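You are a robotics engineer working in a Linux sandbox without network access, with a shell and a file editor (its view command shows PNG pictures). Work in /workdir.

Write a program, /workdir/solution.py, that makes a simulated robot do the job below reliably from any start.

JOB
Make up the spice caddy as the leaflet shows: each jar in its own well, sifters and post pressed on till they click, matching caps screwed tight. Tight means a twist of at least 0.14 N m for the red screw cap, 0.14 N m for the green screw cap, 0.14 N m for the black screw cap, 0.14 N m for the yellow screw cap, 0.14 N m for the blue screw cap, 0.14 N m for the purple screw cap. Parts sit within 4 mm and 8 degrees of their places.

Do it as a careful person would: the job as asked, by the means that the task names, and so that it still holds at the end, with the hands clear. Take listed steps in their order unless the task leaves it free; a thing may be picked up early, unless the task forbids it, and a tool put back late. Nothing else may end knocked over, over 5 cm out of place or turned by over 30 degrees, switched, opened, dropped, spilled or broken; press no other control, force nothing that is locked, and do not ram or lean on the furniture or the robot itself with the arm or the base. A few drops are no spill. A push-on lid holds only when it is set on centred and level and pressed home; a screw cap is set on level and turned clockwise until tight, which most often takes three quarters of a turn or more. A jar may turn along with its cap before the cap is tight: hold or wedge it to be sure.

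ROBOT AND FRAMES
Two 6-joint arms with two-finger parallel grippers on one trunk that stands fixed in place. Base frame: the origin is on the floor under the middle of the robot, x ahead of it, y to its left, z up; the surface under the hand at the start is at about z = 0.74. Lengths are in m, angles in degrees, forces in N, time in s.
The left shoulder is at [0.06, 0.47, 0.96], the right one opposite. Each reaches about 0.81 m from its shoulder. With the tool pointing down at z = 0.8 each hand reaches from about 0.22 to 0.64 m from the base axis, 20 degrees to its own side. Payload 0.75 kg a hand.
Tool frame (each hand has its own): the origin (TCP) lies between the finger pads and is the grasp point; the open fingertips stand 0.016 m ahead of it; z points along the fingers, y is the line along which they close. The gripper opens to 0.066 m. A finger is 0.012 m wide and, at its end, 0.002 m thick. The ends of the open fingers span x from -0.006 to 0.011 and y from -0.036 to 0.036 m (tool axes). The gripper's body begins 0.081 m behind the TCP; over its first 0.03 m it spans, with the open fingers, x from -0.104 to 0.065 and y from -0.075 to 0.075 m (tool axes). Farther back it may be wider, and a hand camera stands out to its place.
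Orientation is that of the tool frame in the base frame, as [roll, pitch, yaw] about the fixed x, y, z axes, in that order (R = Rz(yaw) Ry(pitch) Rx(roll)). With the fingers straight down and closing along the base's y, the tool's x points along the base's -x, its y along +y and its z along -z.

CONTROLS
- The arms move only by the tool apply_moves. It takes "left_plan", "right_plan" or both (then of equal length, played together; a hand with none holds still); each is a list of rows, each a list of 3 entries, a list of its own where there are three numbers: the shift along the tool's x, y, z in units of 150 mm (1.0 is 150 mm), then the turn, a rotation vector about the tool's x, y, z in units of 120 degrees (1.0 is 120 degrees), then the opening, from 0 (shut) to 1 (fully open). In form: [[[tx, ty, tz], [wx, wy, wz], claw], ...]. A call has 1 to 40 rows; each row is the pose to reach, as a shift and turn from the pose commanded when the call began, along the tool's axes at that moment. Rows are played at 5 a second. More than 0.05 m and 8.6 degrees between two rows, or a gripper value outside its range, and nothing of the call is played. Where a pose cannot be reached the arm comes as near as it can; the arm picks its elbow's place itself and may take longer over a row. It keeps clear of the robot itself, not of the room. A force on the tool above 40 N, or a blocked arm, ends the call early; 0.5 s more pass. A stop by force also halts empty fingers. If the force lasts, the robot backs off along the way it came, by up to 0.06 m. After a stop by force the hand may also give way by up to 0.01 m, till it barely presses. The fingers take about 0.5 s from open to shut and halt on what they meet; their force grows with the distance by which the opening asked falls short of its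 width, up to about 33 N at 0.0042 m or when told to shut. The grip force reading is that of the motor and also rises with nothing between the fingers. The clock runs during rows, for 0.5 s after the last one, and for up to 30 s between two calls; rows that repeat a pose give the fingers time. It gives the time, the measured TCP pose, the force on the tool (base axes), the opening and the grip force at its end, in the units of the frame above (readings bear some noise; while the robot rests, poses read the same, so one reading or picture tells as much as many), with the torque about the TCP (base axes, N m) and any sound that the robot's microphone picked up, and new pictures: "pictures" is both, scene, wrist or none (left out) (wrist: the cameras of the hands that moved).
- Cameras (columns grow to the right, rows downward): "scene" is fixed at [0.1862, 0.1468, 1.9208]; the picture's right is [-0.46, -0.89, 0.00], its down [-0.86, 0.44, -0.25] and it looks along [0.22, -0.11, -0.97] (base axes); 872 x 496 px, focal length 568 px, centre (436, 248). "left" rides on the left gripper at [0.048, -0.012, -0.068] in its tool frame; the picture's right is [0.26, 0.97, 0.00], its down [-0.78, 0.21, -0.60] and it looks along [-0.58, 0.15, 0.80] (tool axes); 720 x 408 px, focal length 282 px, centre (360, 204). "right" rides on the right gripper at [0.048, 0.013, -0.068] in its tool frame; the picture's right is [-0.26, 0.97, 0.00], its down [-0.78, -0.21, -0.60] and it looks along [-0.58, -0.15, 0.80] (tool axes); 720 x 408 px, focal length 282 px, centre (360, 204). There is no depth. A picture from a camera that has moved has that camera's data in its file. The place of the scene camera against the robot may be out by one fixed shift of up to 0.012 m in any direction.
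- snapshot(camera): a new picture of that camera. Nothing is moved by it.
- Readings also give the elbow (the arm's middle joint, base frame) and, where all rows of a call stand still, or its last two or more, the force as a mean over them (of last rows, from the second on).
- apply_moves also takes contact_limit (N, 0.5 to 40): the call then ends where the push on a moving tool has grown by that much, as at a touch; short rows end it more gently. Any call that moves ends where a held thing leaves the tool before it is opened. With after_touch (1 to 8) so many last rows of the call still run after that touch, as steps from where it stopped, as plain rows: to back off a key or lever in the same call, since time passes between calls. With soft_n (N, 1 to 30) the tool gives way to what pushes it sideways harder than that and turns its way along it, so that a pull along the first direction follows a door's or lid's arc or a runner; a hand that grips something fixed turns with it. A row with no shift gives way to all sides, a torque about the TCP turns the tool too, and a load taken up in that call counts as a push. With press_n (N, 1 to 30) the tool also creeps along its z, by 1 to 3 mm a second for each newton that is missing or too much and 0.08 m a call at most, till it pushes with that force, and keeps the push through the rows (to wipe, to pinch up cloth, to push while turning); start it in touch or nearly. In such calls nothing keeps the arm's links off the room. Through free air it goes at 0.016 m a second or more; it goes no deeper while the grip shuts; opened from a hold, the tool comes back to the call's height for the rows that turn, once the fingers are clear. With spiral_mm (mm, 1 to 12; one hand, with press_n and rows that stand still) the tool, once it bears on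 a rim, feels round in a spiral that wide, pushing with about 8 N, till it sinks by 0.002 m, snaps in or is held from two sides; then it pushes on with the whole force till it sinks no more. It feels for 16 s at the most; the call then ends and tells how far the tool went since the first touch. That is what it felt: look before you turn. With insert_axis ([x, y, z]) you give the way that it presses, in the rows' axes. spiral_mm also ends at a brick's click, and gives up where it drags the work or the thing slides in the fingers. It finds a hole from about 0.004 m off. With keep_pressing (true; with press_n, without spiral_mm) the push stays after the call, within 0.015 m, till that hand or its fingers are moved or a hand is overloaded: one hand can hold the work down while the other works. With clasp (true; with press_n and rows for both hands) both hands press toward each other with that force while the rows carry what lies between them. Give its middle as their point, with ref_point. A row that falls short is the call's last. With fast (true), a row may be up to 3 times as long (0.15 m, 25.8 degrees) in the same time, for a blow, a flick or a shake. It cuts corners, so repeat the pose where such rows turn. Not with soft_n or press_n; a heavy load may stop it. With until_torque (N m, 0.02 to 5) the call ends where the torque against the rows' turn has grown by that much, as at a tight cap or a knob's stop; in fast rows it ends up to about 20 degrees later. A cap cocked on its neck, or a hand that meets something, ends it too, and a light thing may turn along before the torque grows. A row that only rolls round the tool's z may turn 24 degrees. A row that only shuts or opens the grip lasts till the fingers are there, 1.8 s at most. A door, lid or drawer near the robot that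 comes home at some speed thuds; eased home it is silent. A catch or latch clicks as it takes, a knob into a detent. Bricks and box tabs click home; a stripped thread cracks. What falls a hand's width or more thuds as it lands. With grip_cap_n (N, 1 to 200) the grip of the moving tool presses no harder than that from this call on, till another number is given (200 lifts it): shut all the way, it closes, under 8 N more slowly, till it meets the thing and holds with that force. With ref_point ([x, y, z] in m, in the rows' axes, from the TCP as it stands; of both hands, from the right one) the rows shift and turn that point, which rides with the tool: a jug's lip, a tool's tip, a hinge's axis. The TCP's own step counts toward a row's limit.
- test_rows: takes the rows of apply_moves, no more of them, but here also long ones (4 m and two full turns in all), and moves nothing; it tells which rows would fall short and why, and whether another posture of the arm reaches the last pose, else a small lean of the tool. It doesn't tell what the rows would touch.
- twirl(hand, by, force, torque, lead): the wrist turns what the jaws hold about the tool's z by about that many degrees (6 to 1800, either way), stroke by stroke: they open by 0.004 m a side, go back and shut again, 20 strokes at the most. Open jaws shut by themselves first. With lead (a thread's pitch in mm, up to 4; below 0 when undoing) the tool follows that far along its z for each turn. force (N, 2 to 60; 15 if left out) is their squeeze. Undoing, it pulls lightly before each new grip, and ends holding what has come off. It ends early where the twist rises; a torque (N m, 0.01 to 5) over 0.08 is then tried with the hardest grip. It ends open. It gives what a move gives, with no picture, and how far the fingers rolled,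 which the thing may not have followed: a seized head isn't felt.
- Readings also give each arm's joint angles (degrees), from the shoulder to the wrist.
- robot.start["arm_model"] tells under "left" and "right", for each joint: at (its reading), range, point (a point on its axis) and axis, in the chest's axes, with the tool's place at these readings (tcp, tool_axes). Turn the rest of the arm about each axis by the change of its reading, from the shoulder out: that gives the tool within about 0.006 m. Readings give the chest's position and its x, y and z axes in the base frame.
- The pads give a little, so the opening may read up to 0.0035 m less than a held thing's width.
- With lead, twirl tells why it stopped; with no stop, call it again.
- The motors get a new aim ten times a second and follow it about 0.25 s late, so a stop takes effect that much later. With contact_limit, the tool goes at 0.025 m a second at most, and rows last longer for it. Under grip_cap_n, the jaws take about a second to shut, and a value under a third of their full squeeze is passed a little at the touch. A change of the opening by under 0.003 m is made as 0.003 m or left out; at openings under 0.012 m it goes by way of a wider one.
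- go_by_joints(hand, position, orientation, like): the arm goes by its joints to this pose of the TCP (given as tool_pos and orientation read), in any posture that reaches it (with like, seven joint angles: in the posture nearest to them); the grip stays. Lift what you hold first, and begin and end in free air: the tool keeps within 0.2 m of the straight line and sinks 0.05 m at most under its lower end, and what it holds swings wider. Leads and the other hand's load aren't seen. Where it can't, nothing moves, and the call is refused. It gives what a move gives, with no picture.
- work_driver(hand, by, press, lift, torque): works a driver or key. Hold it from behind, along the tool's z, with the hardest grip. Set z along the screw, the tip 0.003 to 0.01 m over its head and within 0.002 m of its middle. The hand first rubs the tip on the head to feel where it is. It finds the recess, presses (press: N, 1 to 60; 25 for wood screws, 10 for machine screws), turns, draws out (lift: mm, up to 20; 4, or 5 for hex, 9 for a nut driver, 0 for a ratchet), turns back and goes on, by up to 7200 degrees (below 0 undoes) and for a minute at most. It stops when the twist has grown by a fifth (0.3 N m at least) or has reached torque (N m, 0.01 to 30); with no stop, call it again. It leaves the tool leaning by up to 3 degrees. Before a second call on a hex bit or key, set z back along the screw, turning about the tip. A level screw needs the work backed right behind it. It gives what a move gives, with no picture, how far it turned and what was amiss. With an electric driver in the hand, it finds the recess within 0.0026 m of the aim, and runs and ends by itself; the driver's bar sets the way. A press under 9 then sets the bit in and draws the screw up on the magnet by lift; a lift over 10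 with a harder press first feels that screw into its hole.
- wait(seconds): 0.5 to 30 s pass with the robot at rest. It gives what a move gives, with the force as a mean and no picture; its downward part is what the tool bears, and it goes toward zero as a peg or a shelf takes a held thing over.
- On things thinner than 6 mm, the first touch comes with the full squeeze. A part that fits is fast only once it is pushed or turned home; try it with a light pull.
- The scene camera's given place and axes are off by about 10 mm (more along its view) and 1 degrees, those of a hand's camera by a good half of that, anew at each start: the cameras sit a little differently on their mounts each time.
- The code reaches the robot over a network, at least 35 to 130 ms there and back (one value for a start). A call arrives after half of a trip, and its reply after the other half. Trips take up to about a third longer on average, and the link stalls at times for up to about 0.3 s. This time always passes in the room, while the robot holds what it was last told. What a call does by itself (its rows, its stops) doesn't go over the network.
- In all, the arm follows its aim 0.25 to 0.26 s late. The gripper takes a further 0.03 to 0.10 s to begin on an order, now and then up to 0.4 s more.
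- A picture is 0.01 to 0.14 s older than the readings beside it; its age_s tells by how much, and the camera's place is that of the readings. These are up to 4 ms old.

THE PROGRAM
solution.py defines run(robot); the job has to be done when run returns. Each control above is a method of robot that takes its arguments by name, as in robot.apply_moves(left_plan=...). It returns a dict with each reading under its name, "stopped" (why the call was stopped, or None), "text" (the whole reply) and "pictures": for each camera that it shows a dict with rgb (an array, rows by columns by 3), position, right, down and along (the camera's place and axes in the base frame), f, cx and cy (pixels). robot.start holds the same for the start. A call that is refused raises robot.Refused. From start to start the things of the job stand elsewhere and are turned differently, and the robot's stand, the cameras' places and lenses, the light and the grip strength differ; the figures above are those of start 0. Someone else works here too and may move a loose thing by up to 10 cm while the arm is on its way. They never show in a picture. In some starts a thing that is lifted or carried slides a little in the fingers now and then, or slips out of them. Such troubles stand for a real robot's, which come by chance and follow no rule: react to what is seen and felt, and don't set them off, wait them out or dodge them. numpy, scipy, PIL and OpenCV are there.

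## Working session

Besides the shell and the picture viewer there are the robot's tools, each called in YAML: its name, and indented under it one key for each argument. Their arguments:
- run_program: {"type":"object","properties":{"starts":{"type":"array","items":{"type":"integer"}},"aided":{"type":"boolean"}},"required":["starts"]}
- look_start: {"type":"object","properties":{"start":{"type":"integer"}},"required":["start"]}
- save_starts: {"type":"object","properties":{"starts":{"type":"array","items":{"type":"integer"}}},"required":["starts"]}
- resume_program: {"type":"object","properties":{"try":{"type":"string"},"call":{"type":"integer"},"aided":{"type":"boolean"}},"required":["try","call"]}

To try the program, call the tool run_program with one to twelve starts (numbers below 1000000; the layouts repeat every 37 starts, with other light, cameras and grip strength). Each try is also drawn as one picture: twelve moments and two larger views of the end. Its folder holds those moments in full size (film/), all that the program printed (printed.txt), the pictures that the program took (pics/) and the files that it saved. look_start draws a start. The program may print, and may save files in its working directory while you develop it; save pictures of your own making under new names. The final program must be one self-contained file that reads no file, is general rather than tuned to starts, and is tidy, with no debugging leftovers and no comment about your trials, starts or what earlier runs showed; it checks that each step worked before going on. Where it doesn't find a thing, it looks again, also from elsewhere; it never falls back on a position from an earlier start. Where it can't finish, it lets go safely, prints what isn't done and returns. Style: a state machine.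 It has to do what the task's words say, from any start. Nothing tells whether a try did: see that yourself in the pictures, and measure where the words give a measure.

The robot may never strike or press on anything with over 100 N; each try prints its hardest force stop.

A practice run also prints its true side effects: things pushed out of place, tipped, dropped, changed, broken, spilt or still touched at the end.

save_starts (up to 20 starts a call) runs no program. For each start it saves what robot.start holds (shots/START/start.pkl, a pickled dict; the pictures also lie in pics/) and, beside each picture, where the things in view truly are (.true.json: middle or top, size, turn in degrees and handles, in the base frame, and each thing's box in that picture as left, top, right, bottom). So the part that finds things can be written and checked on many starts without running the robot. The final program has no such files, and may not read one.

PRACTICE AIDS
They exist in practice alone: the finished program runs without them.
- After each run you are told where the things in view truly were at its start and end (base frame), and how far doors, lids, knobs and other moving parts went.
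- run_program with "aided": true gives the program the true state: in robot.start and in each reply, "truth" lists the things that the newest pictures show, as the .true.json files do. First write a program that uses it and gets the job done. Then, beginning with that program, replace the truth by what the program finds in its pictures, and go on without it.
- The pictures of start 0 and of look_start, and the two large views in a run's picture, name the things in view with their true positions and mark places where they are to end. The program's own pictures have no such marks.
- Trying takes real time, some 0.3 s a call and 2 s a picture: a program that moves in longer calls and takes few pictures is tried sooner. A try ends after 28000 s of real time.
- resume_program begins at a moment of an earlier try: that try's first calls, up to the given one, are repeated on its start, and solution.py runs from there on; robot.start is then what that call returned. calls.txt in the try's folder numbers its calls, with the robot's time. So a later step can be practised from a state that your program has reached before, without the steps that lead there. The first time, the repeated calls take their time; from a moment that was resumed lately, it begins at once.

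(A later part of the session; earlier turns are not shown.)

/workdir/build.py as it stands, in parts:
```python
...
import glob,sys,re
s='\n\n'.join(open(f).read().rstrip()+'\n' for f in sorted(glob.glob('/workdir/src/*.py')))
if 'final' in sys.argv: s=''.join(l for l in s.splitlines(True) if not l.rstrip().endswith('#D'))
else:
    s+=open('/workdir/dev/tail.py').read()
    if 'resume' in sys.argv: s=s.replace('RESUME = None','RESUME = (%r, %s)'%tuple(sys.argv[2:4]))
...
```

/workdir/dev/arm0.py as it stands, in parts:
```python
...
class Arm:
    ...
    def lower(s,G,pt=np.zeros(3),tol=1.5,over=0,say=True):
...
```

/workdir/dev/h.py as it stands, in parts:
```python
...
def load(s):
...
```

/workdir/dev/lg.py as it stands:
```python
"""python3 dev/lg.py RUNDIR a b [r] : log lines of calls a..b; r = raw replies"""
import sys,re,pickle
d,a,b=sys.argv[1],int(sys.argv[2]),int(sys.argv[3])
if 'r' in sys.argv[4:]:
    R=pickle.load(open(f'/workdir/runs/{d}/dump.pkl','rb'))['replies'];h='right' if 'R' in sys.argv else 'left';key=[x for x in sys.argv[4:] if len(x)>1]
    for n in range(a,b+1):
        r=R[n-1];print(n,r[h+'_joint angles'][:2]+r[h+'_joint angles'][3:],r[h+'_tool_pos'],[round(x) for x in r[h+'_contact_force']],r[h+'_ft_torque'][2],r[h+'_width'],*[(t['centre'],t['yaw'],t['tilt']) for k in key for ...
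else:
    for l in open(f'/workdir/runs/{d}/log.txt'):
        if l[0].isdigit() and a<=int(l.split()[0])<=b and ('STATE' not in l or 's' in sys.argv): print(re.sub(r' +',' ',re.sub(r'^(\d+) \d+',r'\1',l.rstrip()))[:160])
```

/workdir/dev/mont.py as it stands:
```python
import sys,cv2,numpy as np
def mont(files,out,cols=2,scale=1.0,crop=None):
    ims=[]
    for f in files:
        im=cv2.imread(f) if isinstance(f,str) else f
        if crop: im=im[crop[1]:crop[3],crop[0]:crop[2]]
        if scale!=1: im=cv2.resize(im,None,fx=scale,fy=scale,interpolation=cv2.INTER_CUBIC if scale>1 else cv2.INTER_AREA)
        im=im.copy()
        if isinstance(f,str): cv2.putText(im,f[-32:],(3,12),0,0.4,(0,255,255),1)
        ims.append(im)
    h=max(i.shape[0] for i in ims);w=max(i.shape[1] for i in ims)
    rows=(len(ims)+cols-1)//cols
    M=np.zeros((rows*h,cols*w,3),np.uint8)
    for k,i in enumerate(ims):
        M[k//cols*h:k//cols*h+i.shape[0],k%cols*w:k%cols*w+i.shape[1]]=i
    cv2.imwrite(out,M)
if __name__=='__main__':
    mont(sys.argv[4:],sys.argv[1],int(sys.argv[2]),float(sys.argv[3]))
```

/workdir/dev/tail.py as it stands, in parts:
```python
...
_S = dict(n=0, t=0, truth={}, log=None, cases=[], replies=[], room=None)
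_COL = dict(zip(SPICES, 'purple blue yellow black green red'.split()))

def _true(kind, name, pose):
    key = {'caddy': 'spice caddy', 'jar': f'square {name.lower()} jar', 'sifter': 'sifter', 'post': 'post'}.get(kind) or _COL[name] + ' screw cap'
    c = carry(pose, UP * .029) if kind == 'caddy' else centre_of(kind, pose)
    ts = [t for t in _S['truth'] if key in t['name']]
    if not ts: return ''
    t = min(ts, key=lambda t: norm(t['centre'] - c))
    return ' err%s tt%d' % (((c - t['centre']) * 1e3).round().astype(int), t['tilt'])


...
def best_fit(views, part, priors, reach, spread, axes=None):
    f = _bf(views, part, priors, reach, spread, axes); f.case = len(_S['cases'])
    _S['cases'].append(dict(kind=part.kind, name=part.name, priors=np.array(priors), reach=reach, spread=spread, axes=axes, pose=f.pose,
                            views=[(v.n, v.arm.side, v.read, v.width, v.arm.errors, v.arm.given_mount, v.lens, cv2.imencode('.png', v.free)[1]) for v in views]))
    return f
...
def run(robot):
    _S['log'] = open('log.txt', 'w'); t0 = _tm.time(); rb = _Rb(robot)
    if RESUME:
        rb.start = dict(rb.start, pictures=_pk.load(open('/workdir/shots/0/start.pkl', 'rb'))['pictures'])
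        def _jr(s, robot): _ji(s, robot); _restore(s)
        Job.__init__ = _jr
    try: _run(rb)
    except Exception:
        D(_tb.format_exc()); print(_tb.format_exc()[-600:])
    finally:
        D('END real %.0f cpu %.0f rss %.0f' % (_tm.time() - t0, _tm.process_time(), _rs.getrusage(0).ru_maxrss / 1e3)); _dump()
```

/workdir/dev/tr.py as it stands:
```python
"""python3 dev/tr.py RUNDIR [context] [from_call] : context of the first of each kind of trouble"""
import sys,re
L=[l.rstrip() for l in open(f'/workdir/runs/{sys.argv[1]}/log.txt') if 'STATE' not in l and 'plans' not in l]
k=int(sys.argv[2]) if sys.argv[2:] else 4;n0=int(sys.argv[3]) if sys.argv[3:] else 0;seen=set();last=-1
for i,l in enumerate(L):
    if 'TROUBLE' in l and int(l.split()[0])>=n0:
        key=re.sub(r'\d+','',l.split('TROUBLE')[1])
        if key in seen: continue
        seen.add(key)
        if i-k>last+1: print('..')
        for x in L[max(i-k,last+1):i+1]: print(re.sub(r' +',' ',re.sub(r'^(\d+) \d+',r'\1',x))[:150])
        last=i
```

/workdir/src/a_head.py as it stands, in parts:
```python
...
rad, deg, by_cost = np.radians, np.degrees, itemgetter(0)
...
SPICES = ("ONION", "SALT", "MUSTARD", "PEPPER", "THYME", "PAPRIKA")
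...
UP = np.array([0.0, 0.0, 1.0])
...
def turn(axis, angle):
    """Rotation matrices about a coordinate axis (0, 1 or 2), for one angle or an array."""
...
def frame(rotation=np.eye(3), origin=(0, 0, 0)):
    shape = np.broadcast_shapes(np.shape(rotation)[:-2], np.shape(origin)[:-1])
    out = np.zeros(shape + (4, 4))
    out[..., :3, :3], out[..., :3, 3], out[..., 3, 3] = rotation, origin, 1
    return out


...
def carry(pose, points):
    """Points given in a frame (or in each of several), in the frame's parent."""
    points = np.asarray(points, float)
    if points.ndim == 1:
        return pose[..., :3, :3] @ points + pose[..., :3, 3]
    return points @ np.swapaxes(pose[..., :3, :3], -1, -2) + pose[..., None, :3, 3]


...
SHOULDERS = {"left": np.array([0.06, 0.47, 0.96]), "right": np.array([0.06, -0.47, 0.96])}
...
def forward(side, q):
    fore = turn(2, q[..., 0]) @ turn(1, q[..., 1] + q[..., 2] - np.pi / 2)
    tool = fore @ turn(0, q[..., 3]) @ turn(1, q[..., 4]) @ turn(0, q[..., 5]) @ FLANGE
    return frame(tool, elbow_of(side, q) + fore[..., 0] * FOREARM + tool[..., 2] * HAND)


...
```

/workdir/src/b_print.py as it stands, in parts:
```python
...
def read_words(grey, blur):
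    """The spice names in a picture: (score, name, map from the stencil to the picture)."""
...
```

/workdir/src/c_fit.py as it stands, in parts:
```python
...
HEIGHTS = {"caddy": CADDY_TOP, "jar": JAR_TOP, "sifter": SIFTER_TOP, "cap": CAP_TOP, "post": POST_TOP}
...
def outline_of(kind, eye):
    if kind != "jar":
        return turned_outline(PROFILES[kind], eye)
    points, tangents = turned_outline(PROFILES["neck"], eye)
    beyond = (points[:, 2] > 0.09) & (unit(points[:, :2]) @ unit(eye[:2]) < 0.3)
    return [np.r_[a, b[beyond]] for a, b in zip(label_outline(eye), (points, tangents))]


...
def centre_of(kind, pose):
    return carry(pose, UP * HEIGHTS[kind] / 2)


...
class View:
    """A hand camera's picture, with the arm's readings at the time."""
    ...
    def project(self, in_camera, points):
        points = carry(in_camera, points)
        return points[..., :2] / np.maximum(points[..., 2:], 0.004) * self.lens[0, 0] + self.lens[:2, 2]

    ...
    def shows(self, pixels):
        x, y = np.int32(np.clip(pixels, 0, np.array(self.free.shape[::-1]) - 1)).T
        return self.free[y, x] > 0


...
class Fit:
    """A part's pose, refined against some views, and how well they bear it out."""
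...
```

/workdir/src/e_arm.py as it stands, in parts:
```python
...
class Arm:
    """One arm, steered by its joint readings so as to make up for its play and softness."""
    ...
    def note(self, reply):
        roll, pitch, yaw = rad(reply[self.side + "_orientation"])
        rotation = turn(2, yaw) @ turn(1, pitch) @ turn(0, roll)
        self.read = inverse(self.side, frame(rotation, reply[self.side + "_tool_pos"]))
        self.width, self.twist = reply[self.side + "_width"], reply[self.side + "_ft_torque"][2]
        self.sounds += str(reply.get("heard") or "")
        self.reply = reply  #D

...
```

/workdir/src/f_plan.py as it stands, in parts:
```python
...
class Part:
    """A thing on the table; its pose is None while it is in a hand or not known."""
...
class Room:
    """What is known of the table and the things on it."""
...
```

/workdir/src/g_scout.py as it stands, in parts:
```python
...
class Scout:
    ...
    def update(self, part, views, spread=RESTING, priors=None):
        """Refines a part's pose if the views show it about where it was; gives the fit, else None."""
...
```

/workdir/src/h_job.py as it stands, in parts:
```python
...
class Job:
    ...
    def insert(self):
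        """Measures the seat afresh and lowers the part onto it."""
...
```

View /workdir/runs/016_start48/film.png

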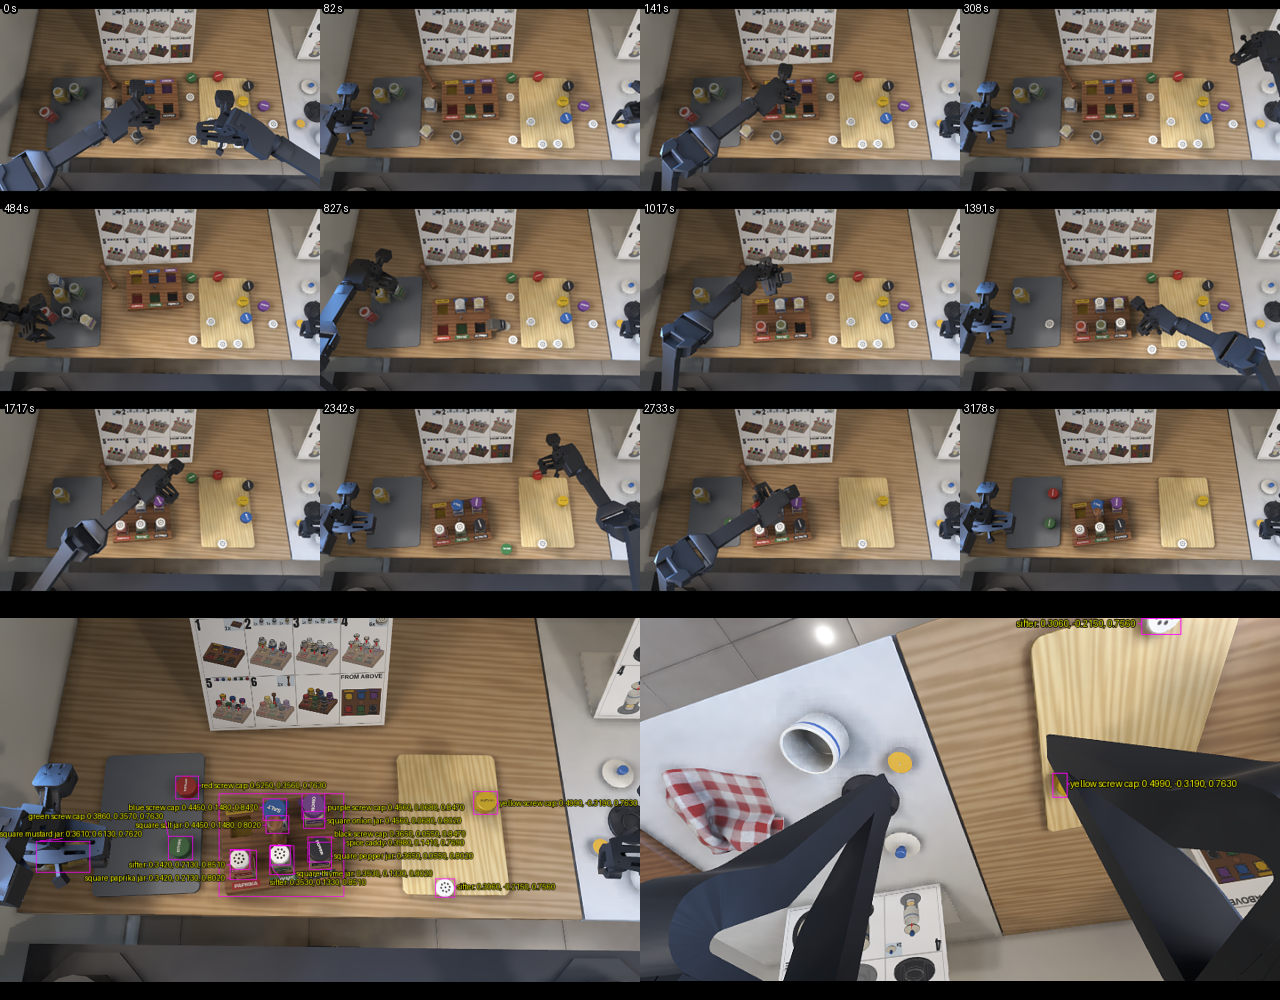

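```bash
cd /workdir && ls runs/016_start54; python3 - <<'EOF'
import pickle,glob,os
for f in glob.glob('runs/016_start54/pics/*'):
    if int(os.path.basename(f).split('_')[0])>2500: os.remove(f)
try:
    d=pickle.load(open('runs/016_start54/dump.pkl','rb'));print(len(d['replies']),len(d['cases']),d['rooms'][-1]['n'])
except Exception as e: print(e)
EOF
cat > dev/cs.py <<'EOF'
"""offline access to the fit cases of runs"""
import pickle,sys,time,glob,re
from types import SimpleNamespace as NS
sys.path.insert(0,'/workdir/dev')
from mont import mont
D=lambda *a:0
for f in sorted(glob.glob('/workdir/src/*.py')): exec(compile(open(f).read(),f,'exec'))
np.set_printoptions(suppress=True,linewidth=200)
ST=pickle.load(open('/workdir/shots/0/start.pkl','rb'));COL=dict(zip(SPICES,'purple blue yellow black green red'.split()))
def mkarm(side,errors,given):
    a=Arm.__new__(Arm);a.side,a.shoulder,a.errors,a.given_mount,a.blur,a.held,a.claw=side,SHOULDERS[side],errors,given,.8,None,1;return a
class Run:
    def __init__(s,d):
        s.d=d;x=pickle.load(open(f'/workdir/runs/{d}/dump.pkl','rb'));s.x=x;s.cases,s.replies,s.rooms=x['cases'],x['replies'],x['rooms'];s.off={}
    def pic(s,n,side): return cv2.imread(f'/workdir/runs/{s.d}/pics/{n:03d}_{side}.png')[...,::-1]
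    def view(s,v):
        n,side,read,width,err,given,K,free=v;a=mkarm(side,err,given);a.read,a.width=read,width
        o=View(a,dict(rgb=s.pic(n,side),f=K[0,0],cx=K[0,2]+.5,cy=K[1,2]+.5));o.n=n
        if free is not None: o.free=cv2.imdecode(free,0)
        return o
    def views(s,c): return [s.view(v) for v in c['views']]
    def span(s,a,b):
        out=[];ref={v[1]:v for c in s.cases for v in c['views']}
        for f in sorted(glob.glob(f'/workdir/runs/{s.d}/pics/*t.png')):
            n,side=f.split('/')[-1][:-4].split('_');n=int(n)
            if a<=n<=b:
                r=s.replies[n-1];arm=mkarm(side,0,0);arm.sounds='';arm.note(r);out.append(s.view((n,side,arm.read,arm.width,*ref[side][4:7],None)))
        return sorted(out,key=lambda v:v.n)
    def room(s,n):
        d=[x for x in s.rooms if x['n']<=n][-1];arms=[mkarm(h,a['errors'],a['given_mount']) for h,a in zip(('right','left'),d['arms'])];r=Room(arms[1])
        for a in arms: a.sounds='';a.note(s.replies[n-1])
        for p,v in zip((r.caddy,r.leaflet,*r.loose),d['parts']): vars(p).update(v)
        (r.front,r.wall),r.pads=d['edges'],[Part('pad',pose=p) for p in d['pads']];return r,arms
    def truth(s,c,pose):
        kind,name=c['kind'],c['name'];key={'caddy':'spice caddy','jar':f'square {name.lower()} jar','sifter':'sifter','post':'post'}.get(kind) or COL[name]+' screw cap'
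        p=carry(pose,UP*.029) if kind=='caddy' else centre_of(kind,pose);ts=[t for t in s.replies[c['views'][-1][0]-1].get('truth',[]) if key in t['name']]
        t=min(ts,key=lambda t:norm(t['centre']-p),default=None)
        return (p-t['centre'],t) if t and norm(p-t['centre'])<.012 else (None,None)
    def fit(s,c,views=None,**k):
        c=dict(c,**k);return best_fit(views or s.views(c),NS(**c),c['priors'],c['reach'],c['spread'],c['axes'])
def crop(v,pose,kind,size=300,half=None,text='',ev=None):
    C=inv(v.camera)@pose;c=v.project(C,[UP*HEIGHTS[kind]/2])[0];r=min(260,(half or max(HEIGHTS[kind]*.62,.03))*282/carry(C,UP*HEIGHTS[kind]/2)[2]);k=size/2/r
    A=np.array([[k,0,size/2-k*c[0]],[0,k,size/2-k*c[1]]]);im=cv2.warpAffine(v.rgb[...,::-1],A,(size,size),flags=cv2.INTER_CUBIC)
    im=np.uint8(np.clip(im*(230/max(60,np.percentile(im,99))),0,255))
    if kind!='caddy':
        for p in v.project(C,outline_of(kind,inv(C)[:3,3])[0])@A[:,:2].T+A[:,2]: cv2.circle(im,(round(p[0]),round(p[1])),1,(0,255,0),-1)
    cv2.putText(im,text,(3,14),0,.45,(0,255,255));return im
EOF
cat > /tmp/a.py <<'EOF'
exec(open('dev/cs.py').read())
ims=[];R=Run('016_start45')
for k in (123,156,159,160,222):
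    c=R.cases[k]
    for v in R.views(c): ims.append(crop(v,c['pose'],c['kind'],text=str(k)))
R=Run('016_start48');c=R.cases[88];ims.append(crop(R.views(c)[0],c['pose'],'sifter'))
P=frame(turn(2,rad(-80)),(.499,.486,.75));V=[v for v in R.span(1,155) if v.shows(v.project(inv(v.camera),[P[:3,3]+UP*.05]))[0]];V.sort(key=lambda v:norm(v.camera[:3,3]-P[:3,3]))
for v in V[:4]: ims.append(crop(v,P,'jar',text=str(v.n)))
mont(ims,'v/a.png',4,1)
for v in V[:12]:
    f=Fit([v],'jar','MUSTARD',P);print(v.n,round(norm(v.camera[:3,3]-P[:3,3]),2),round(f.prints,1),f.prints_due,round(f.outline,2),[(round(w[0],2),w[1]) for w in read_words(v.grey,.8) if norm(w[2][:2,2]-v.project(inv(v.camera),P[:3,3]+UP*.058))<50])
EOF
python3 /tmp/a.py
```

```text
calls.txt
dump.pkl
film
film.png
log.txt
pics
printed.txt
solution.py
31541 5159 31541[ WARN:0@0.220] global loadsave.cpp:275 findDecoder imread_('/workdir/runs/016_start45/pics/1135_left.png'): can't open/read file: check file path/integrity
Traceback (most recent call last):
  File "/tmp/a.py", line 5, in <module>
    for v in R.views(c): ims.append(crop(v,c['pose'],c['kind'],text=str(k)))
             ~~~~~~~^^^
  File "<string>", line 21, in views
  File "<string>", line 18, in view
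  File "<string>", line 15, in pic
TypeError: 'NoneType' object is not subscriptable
```

View /workdir/v/a.png

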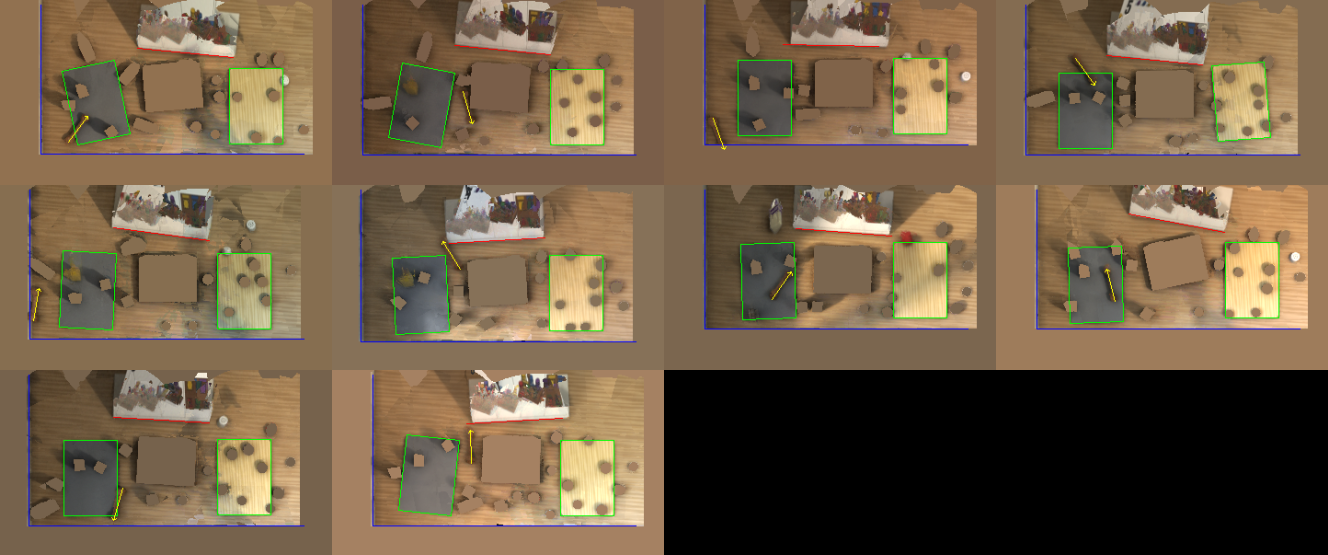

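```bash
cd /workdir && python3 - <<'EOF'
import pickle
d=pickle.load(open('runs/016_start54/dump.pkl','rb'));d['replies']=d['replies'][:2500];d['cases']=[c for c in d['cases'] if c['views'][-1][0]<=2500];d['rooms']=[r for r in d['rooms'] if r['n']<=2500];pickle.dump(d,open('runs/016_start54/dump.pkl','wb'))
EOF
for s in 45 48 54; do ls runs/016_start$s/pics/ | grep -v json | sed 's/.*\.//' | sort | uniq -c;  ls runs/016_start$s/pics | grep png| sort -n | tail -2; done; ls runs/016_start45/pics | sort -n | grep -v json | sed -n '195,206p' | tr '\n' ' '; ls runs/016_start45/pics | grep 113
```

```text
    593 png
2656_left.png
2658_left.png
    566 png
2306_left.png
2308_left.png
    477 png
2495_right.png
2497_right.png
1017_left.png 1019_left.png 1022_right.png 1024_right.png 1039_right.png 1041_right.png 1053_right.png 1056_left.png 1058_left.png 1070_left.png 1072_left.png 1074_left.png 1131_right.json
1131_right.png
1134_left.json
1134_left.png
1136_left.json
1136_left.png
2113_right.json
2113_right.png
```

```bash
cd /workdir && head -8 runs/016_start45/calls.txt | cut -c1-150; wc -l runs/016_start45/calls.txt; ls runs/016_start45/pics | sort -n | grep png | head -12 | tr '\n' ' '; python3 - <<'EOF'
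import pickle,glob,json
d=pickle.load(open('runs/016_start45/dump.pkl','rb'))
print([i+1 for i,r in enumerate(d['replies']) if r.get('truth')][:20]); print(open('runs/016_start45/pics/1134_left.json').read()[:600])
print(sorted({v[0] for c in d['cases'] for v in c['views']})[:30]);print([n for n in sorted(int(f.split('/')[-1].split('_')[0]) for f in glob.glob('runs/016_start45/pics/*png')) if n>80][:30])
EOF
```

```text
1 2.0 s apply_moves
2 4.0 s apply_moves
3 4.8 s apply_moves
4 6.8 s apply_moves
5 7.5 s apply_moves
6 11.6 s apply_moves
7 12.4 s apply_moves
8 14.2 s apply_moves
2593 runs/016_start45/calls.txt
000_left.png 000_right.png 000_scene.png 003_right.png 006_right.png 008_right.png 011_right.png 015_right.png 018_right.png 022_right.png 025_right.png 027_right.png [1, 2, 3, 4, 5, 6, 7, 8, 9, 10, 11, 12, 13, 14, 15, 16, 17, 18, 19, 20]
{"position": [0.2458, 0.0403, 0.8623], "right": [0.887, 0.4616, 0.0089], "down": [0.318, -0.6249, 0.713], "along": [0.3347, -0.6297, -0.701], "f": 281.9, "cx": 360.0, "cy": 204.0, "age_s": 0.044}
[84, 86, 96, 98, 108, 110, 112, 122, 124, 135, 137, 139, 148, 150, 161, 163, 165, 180, 182, 184, 186, 196, 198, 200, 202, 204, 234, 236, 238, 240]
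[81, 84, 86, 88, 91, 93, 96, 98, 100, 102, 105, 108, 110, 121, 123, 134, 136, 138, 149, 151, 163, 165, 167, 177, 179, 191, 193, 195, 212, 214]
```

```bash
cd /workdir && python3 - <<'EOF'
from dev.ed import *
cut('dev/cs.py','    def pic(s','    def view(s','''        s.files=sorted(glob.glob(f'/workdir/runs/{d}/pics/*t.json'),key=lambda f:int(f.split('/')[-1].split('_')[0]));s.num=np.array([int(f.split('/')[-1].split('_')[0]) for f in s.files])
        s.keys=np.array([j['position']+j['along']+j['right'] for f in s.files for j in [json.load(open(f))]])
    def match(s,n,side,read,given):
        C=forward(side,read)@given;e=abs(s.keys-np.r_[C[:3,3],C[:3,2],C[:3,0]])@np.repeat([1,.1,.1],3)+1e-6*abs(s.num-n);return e.argmin(),e.min()
    def pic(s,*a): return cv2.imread(s.files[s.match(*a)[0]][:-4]+'png')[...,::-1]
''')
sub('dev/cs.py','s.pic(n,side)','s.pic(n,side,read,given)');sub('dev/cs.py','glob,re','glob,re,json')
cut('dev/cs.py',"        for f in sorted(glob.glob(f'/workdir/runs/{s.d}/pics/*t.png'))","    def room(",'''        got={}
        for n in range(a,b+1):
            for side in ref:
                arm=mkarm(side,0,0);arm.sounds='';arm.note(s.replies[n-1]);k,e=s.match(n,side,arm.read,ref[side][5])
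                if e<.0012 and e<got.get(k,(1,))[0]: got[k]=e,(n,side,arm.read,arm.width,*ref[side][4:7],None)
        return [s.view(got[k][1]) for k in sorted(got) if s.num[k]]
''')
EOF
python3 /tmp/a.py
```

```text
76 0.34 0.8 1.0 0.87 []
142 0.35 0.7 1.0 0.88 []
```

View /workdir/v/a.png

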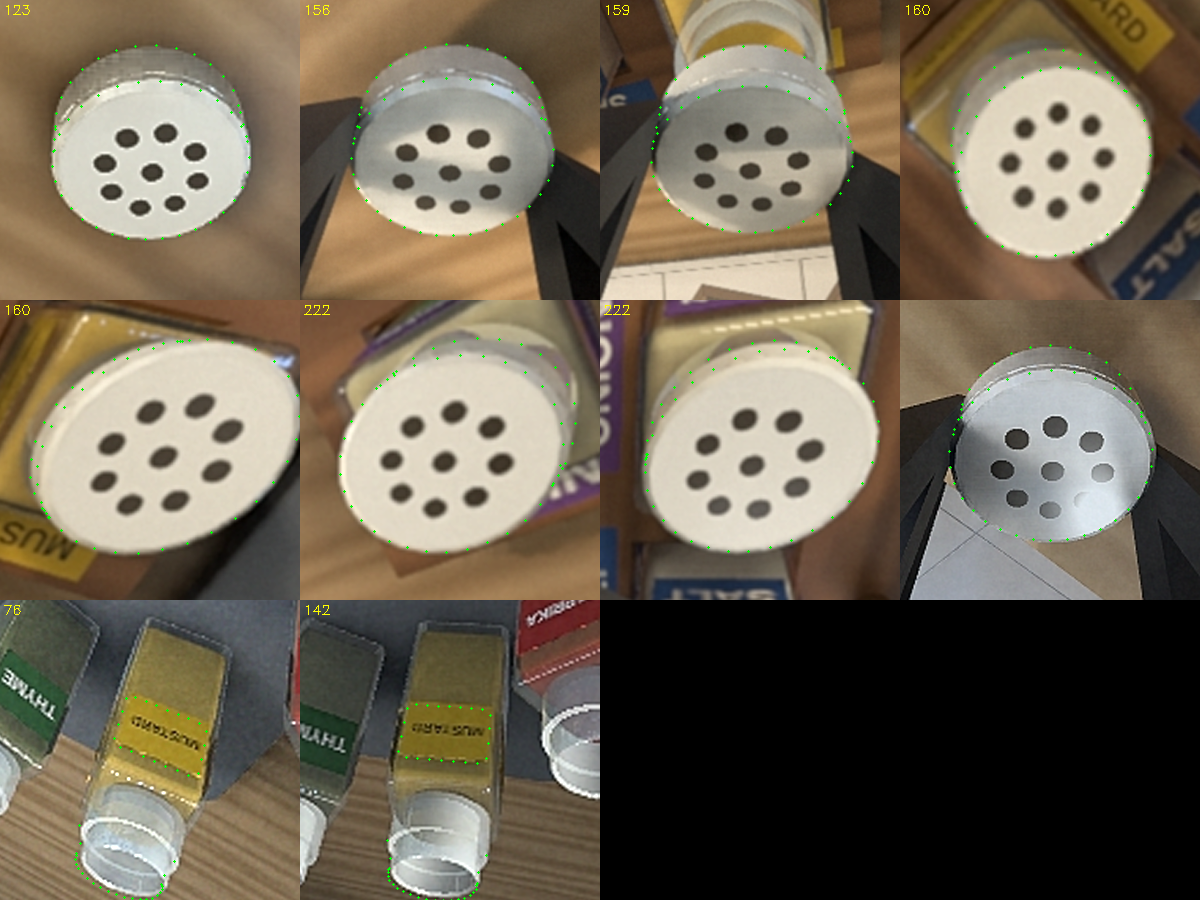

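```bash
cd /workdir && cat > /tmp/a.py <<'EOF'
exec(open('dev/cs.py').read())
R=Run('016_start48')
print(len([n for n in R.num if n<200]))
for v in R.span(1,155):
    if v.arm.side=='left': print(v.n,v.camera[:3,3].round(2),v.camera[:3,2].round(1),end=' | ')
print()
for f,n,k in zip(R.files,R.num,R.keys):
    if 'left' in f and 60<n<125: print(n,k[:3].round(2),k[3:6].round(1),end=' | ')
EOF
python3 /tmp/a.py
```

```text
69
53 [0.42 0.04 0.96] [ 0.5 -0.3 -0.8] | 62 [0.38 0.13 0.96] [ 0.7  0.  -0.8] | 76 [0.25 0.41 0.97] [ 0.6 -0.  -0.8] | 142 [0.23 0.47 0.96] [ 0.6 -0.  -0.8] | 
66 [0.54 0.1  0.97] [-0.3  0.4 -0.9] | 70 [0.43 0.04 0.97] [ 0.5 -0.4 -0.8] | 73 [0.36 0.2  0.96] [ 0.1 -0.8 -0.6] | 75 [0.6  0.17 0.98] [-0.5 -0.2 -0.9] | 79 [0.52 0.02 0.99] [-0.3  0.  -0.9] | 82 [0.38 0.13 0.97] [ 0.6  0.  -0.8] | 86 [0.56 0.08 0.98] [-0.2  0.1 -1. ] | 88 [0.58 0.24 0.95] [ 0.6 -0.5 -0.6] | 91 [ 0.4  -0.02  0.97] [ 0.7  0.1 -0.7] | 93 [0.47 0.38 0.99] [-0.1  0.1 -1. ] | 95 [0.65 0.39 0.97] [-0.5  0.3 -0.8] | 99 [0.26 0.41 0.97] [ 0.6 -0.  -0.8] | 103 [0.47 0.47 0.98] [ 0.  -0.1 -1. ] | 105 [0.61 0.5  0.98] [-0.1 -0.1 -1. ] | 107 [0.38 0.31 0.99] [-0.2 -0.1 -1. ] | 110 [0.69 0.42 0.96] [-0.2 -0.6 -0.8] | 112 [0.57 0.54 0.97] [-0.2 -0.4 -0.9] | 114 [0.24 0.43 0.98] [ 0.4 -0.1 -0.9] | 116 [0.16 0.33 0.96] [ 0.6 -0.4 -0.7] | 
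```

```bash
cd /workdir; ls; wc -l src/*.py dev/*.py
```

```text
build.py
dev
pics
runs
shots
solution.py
src
start0
v
   159 src/a_head.py
   175 src/b_print.py
   353 src/c_fit.py
   211 src/d_find.py
   197 src/e_arm.py
   409 src/f_plan.py
   211 src/g_scout.py
   366 src/h_job.py
    79 dev/arm0.py
    38 dev/boot.py
    29 dev/cal0.py
    13 dev/collect.py
    52 dev/cs.py
     7 dev/ed.py
    37 dev/exp.py
    31 dev/g1.py
    22 dev/g2.py
    30 dev/g3.py
    14 dev/g4.py
    26 dev/g5.py
    47 dev/h.py
     9 dev/j1.py
    17 dev/j2.py
    18 dev/j3.py
     9 dev/j4.py
    65 dev/kin0.py
    10 dev/lg.py
    12 dev/lint.py
    18 dev/mont.py
    14 dev/o1.py
    41 dev/p1.py
    12 dev/plot.py
    20 dev/show.py
    20 dev/t1.py
    23 dev/t10.py
    16 dev/t11.py
    26 dev/t2.py
    46 dev/t3.py
    11 dev/t4.py
    15 dev/t5.py
    14 dev/t6.py
    11 dev/t7.py
    15 dev/t8.py
    14 dev/t9.py
    95 dev/tail.py
    12 dev/tr.py
    32 dev/w1.py
    10 dev/w2.py
    13 dev/w3.py
    24 dev/w4.py
  3148 total
```

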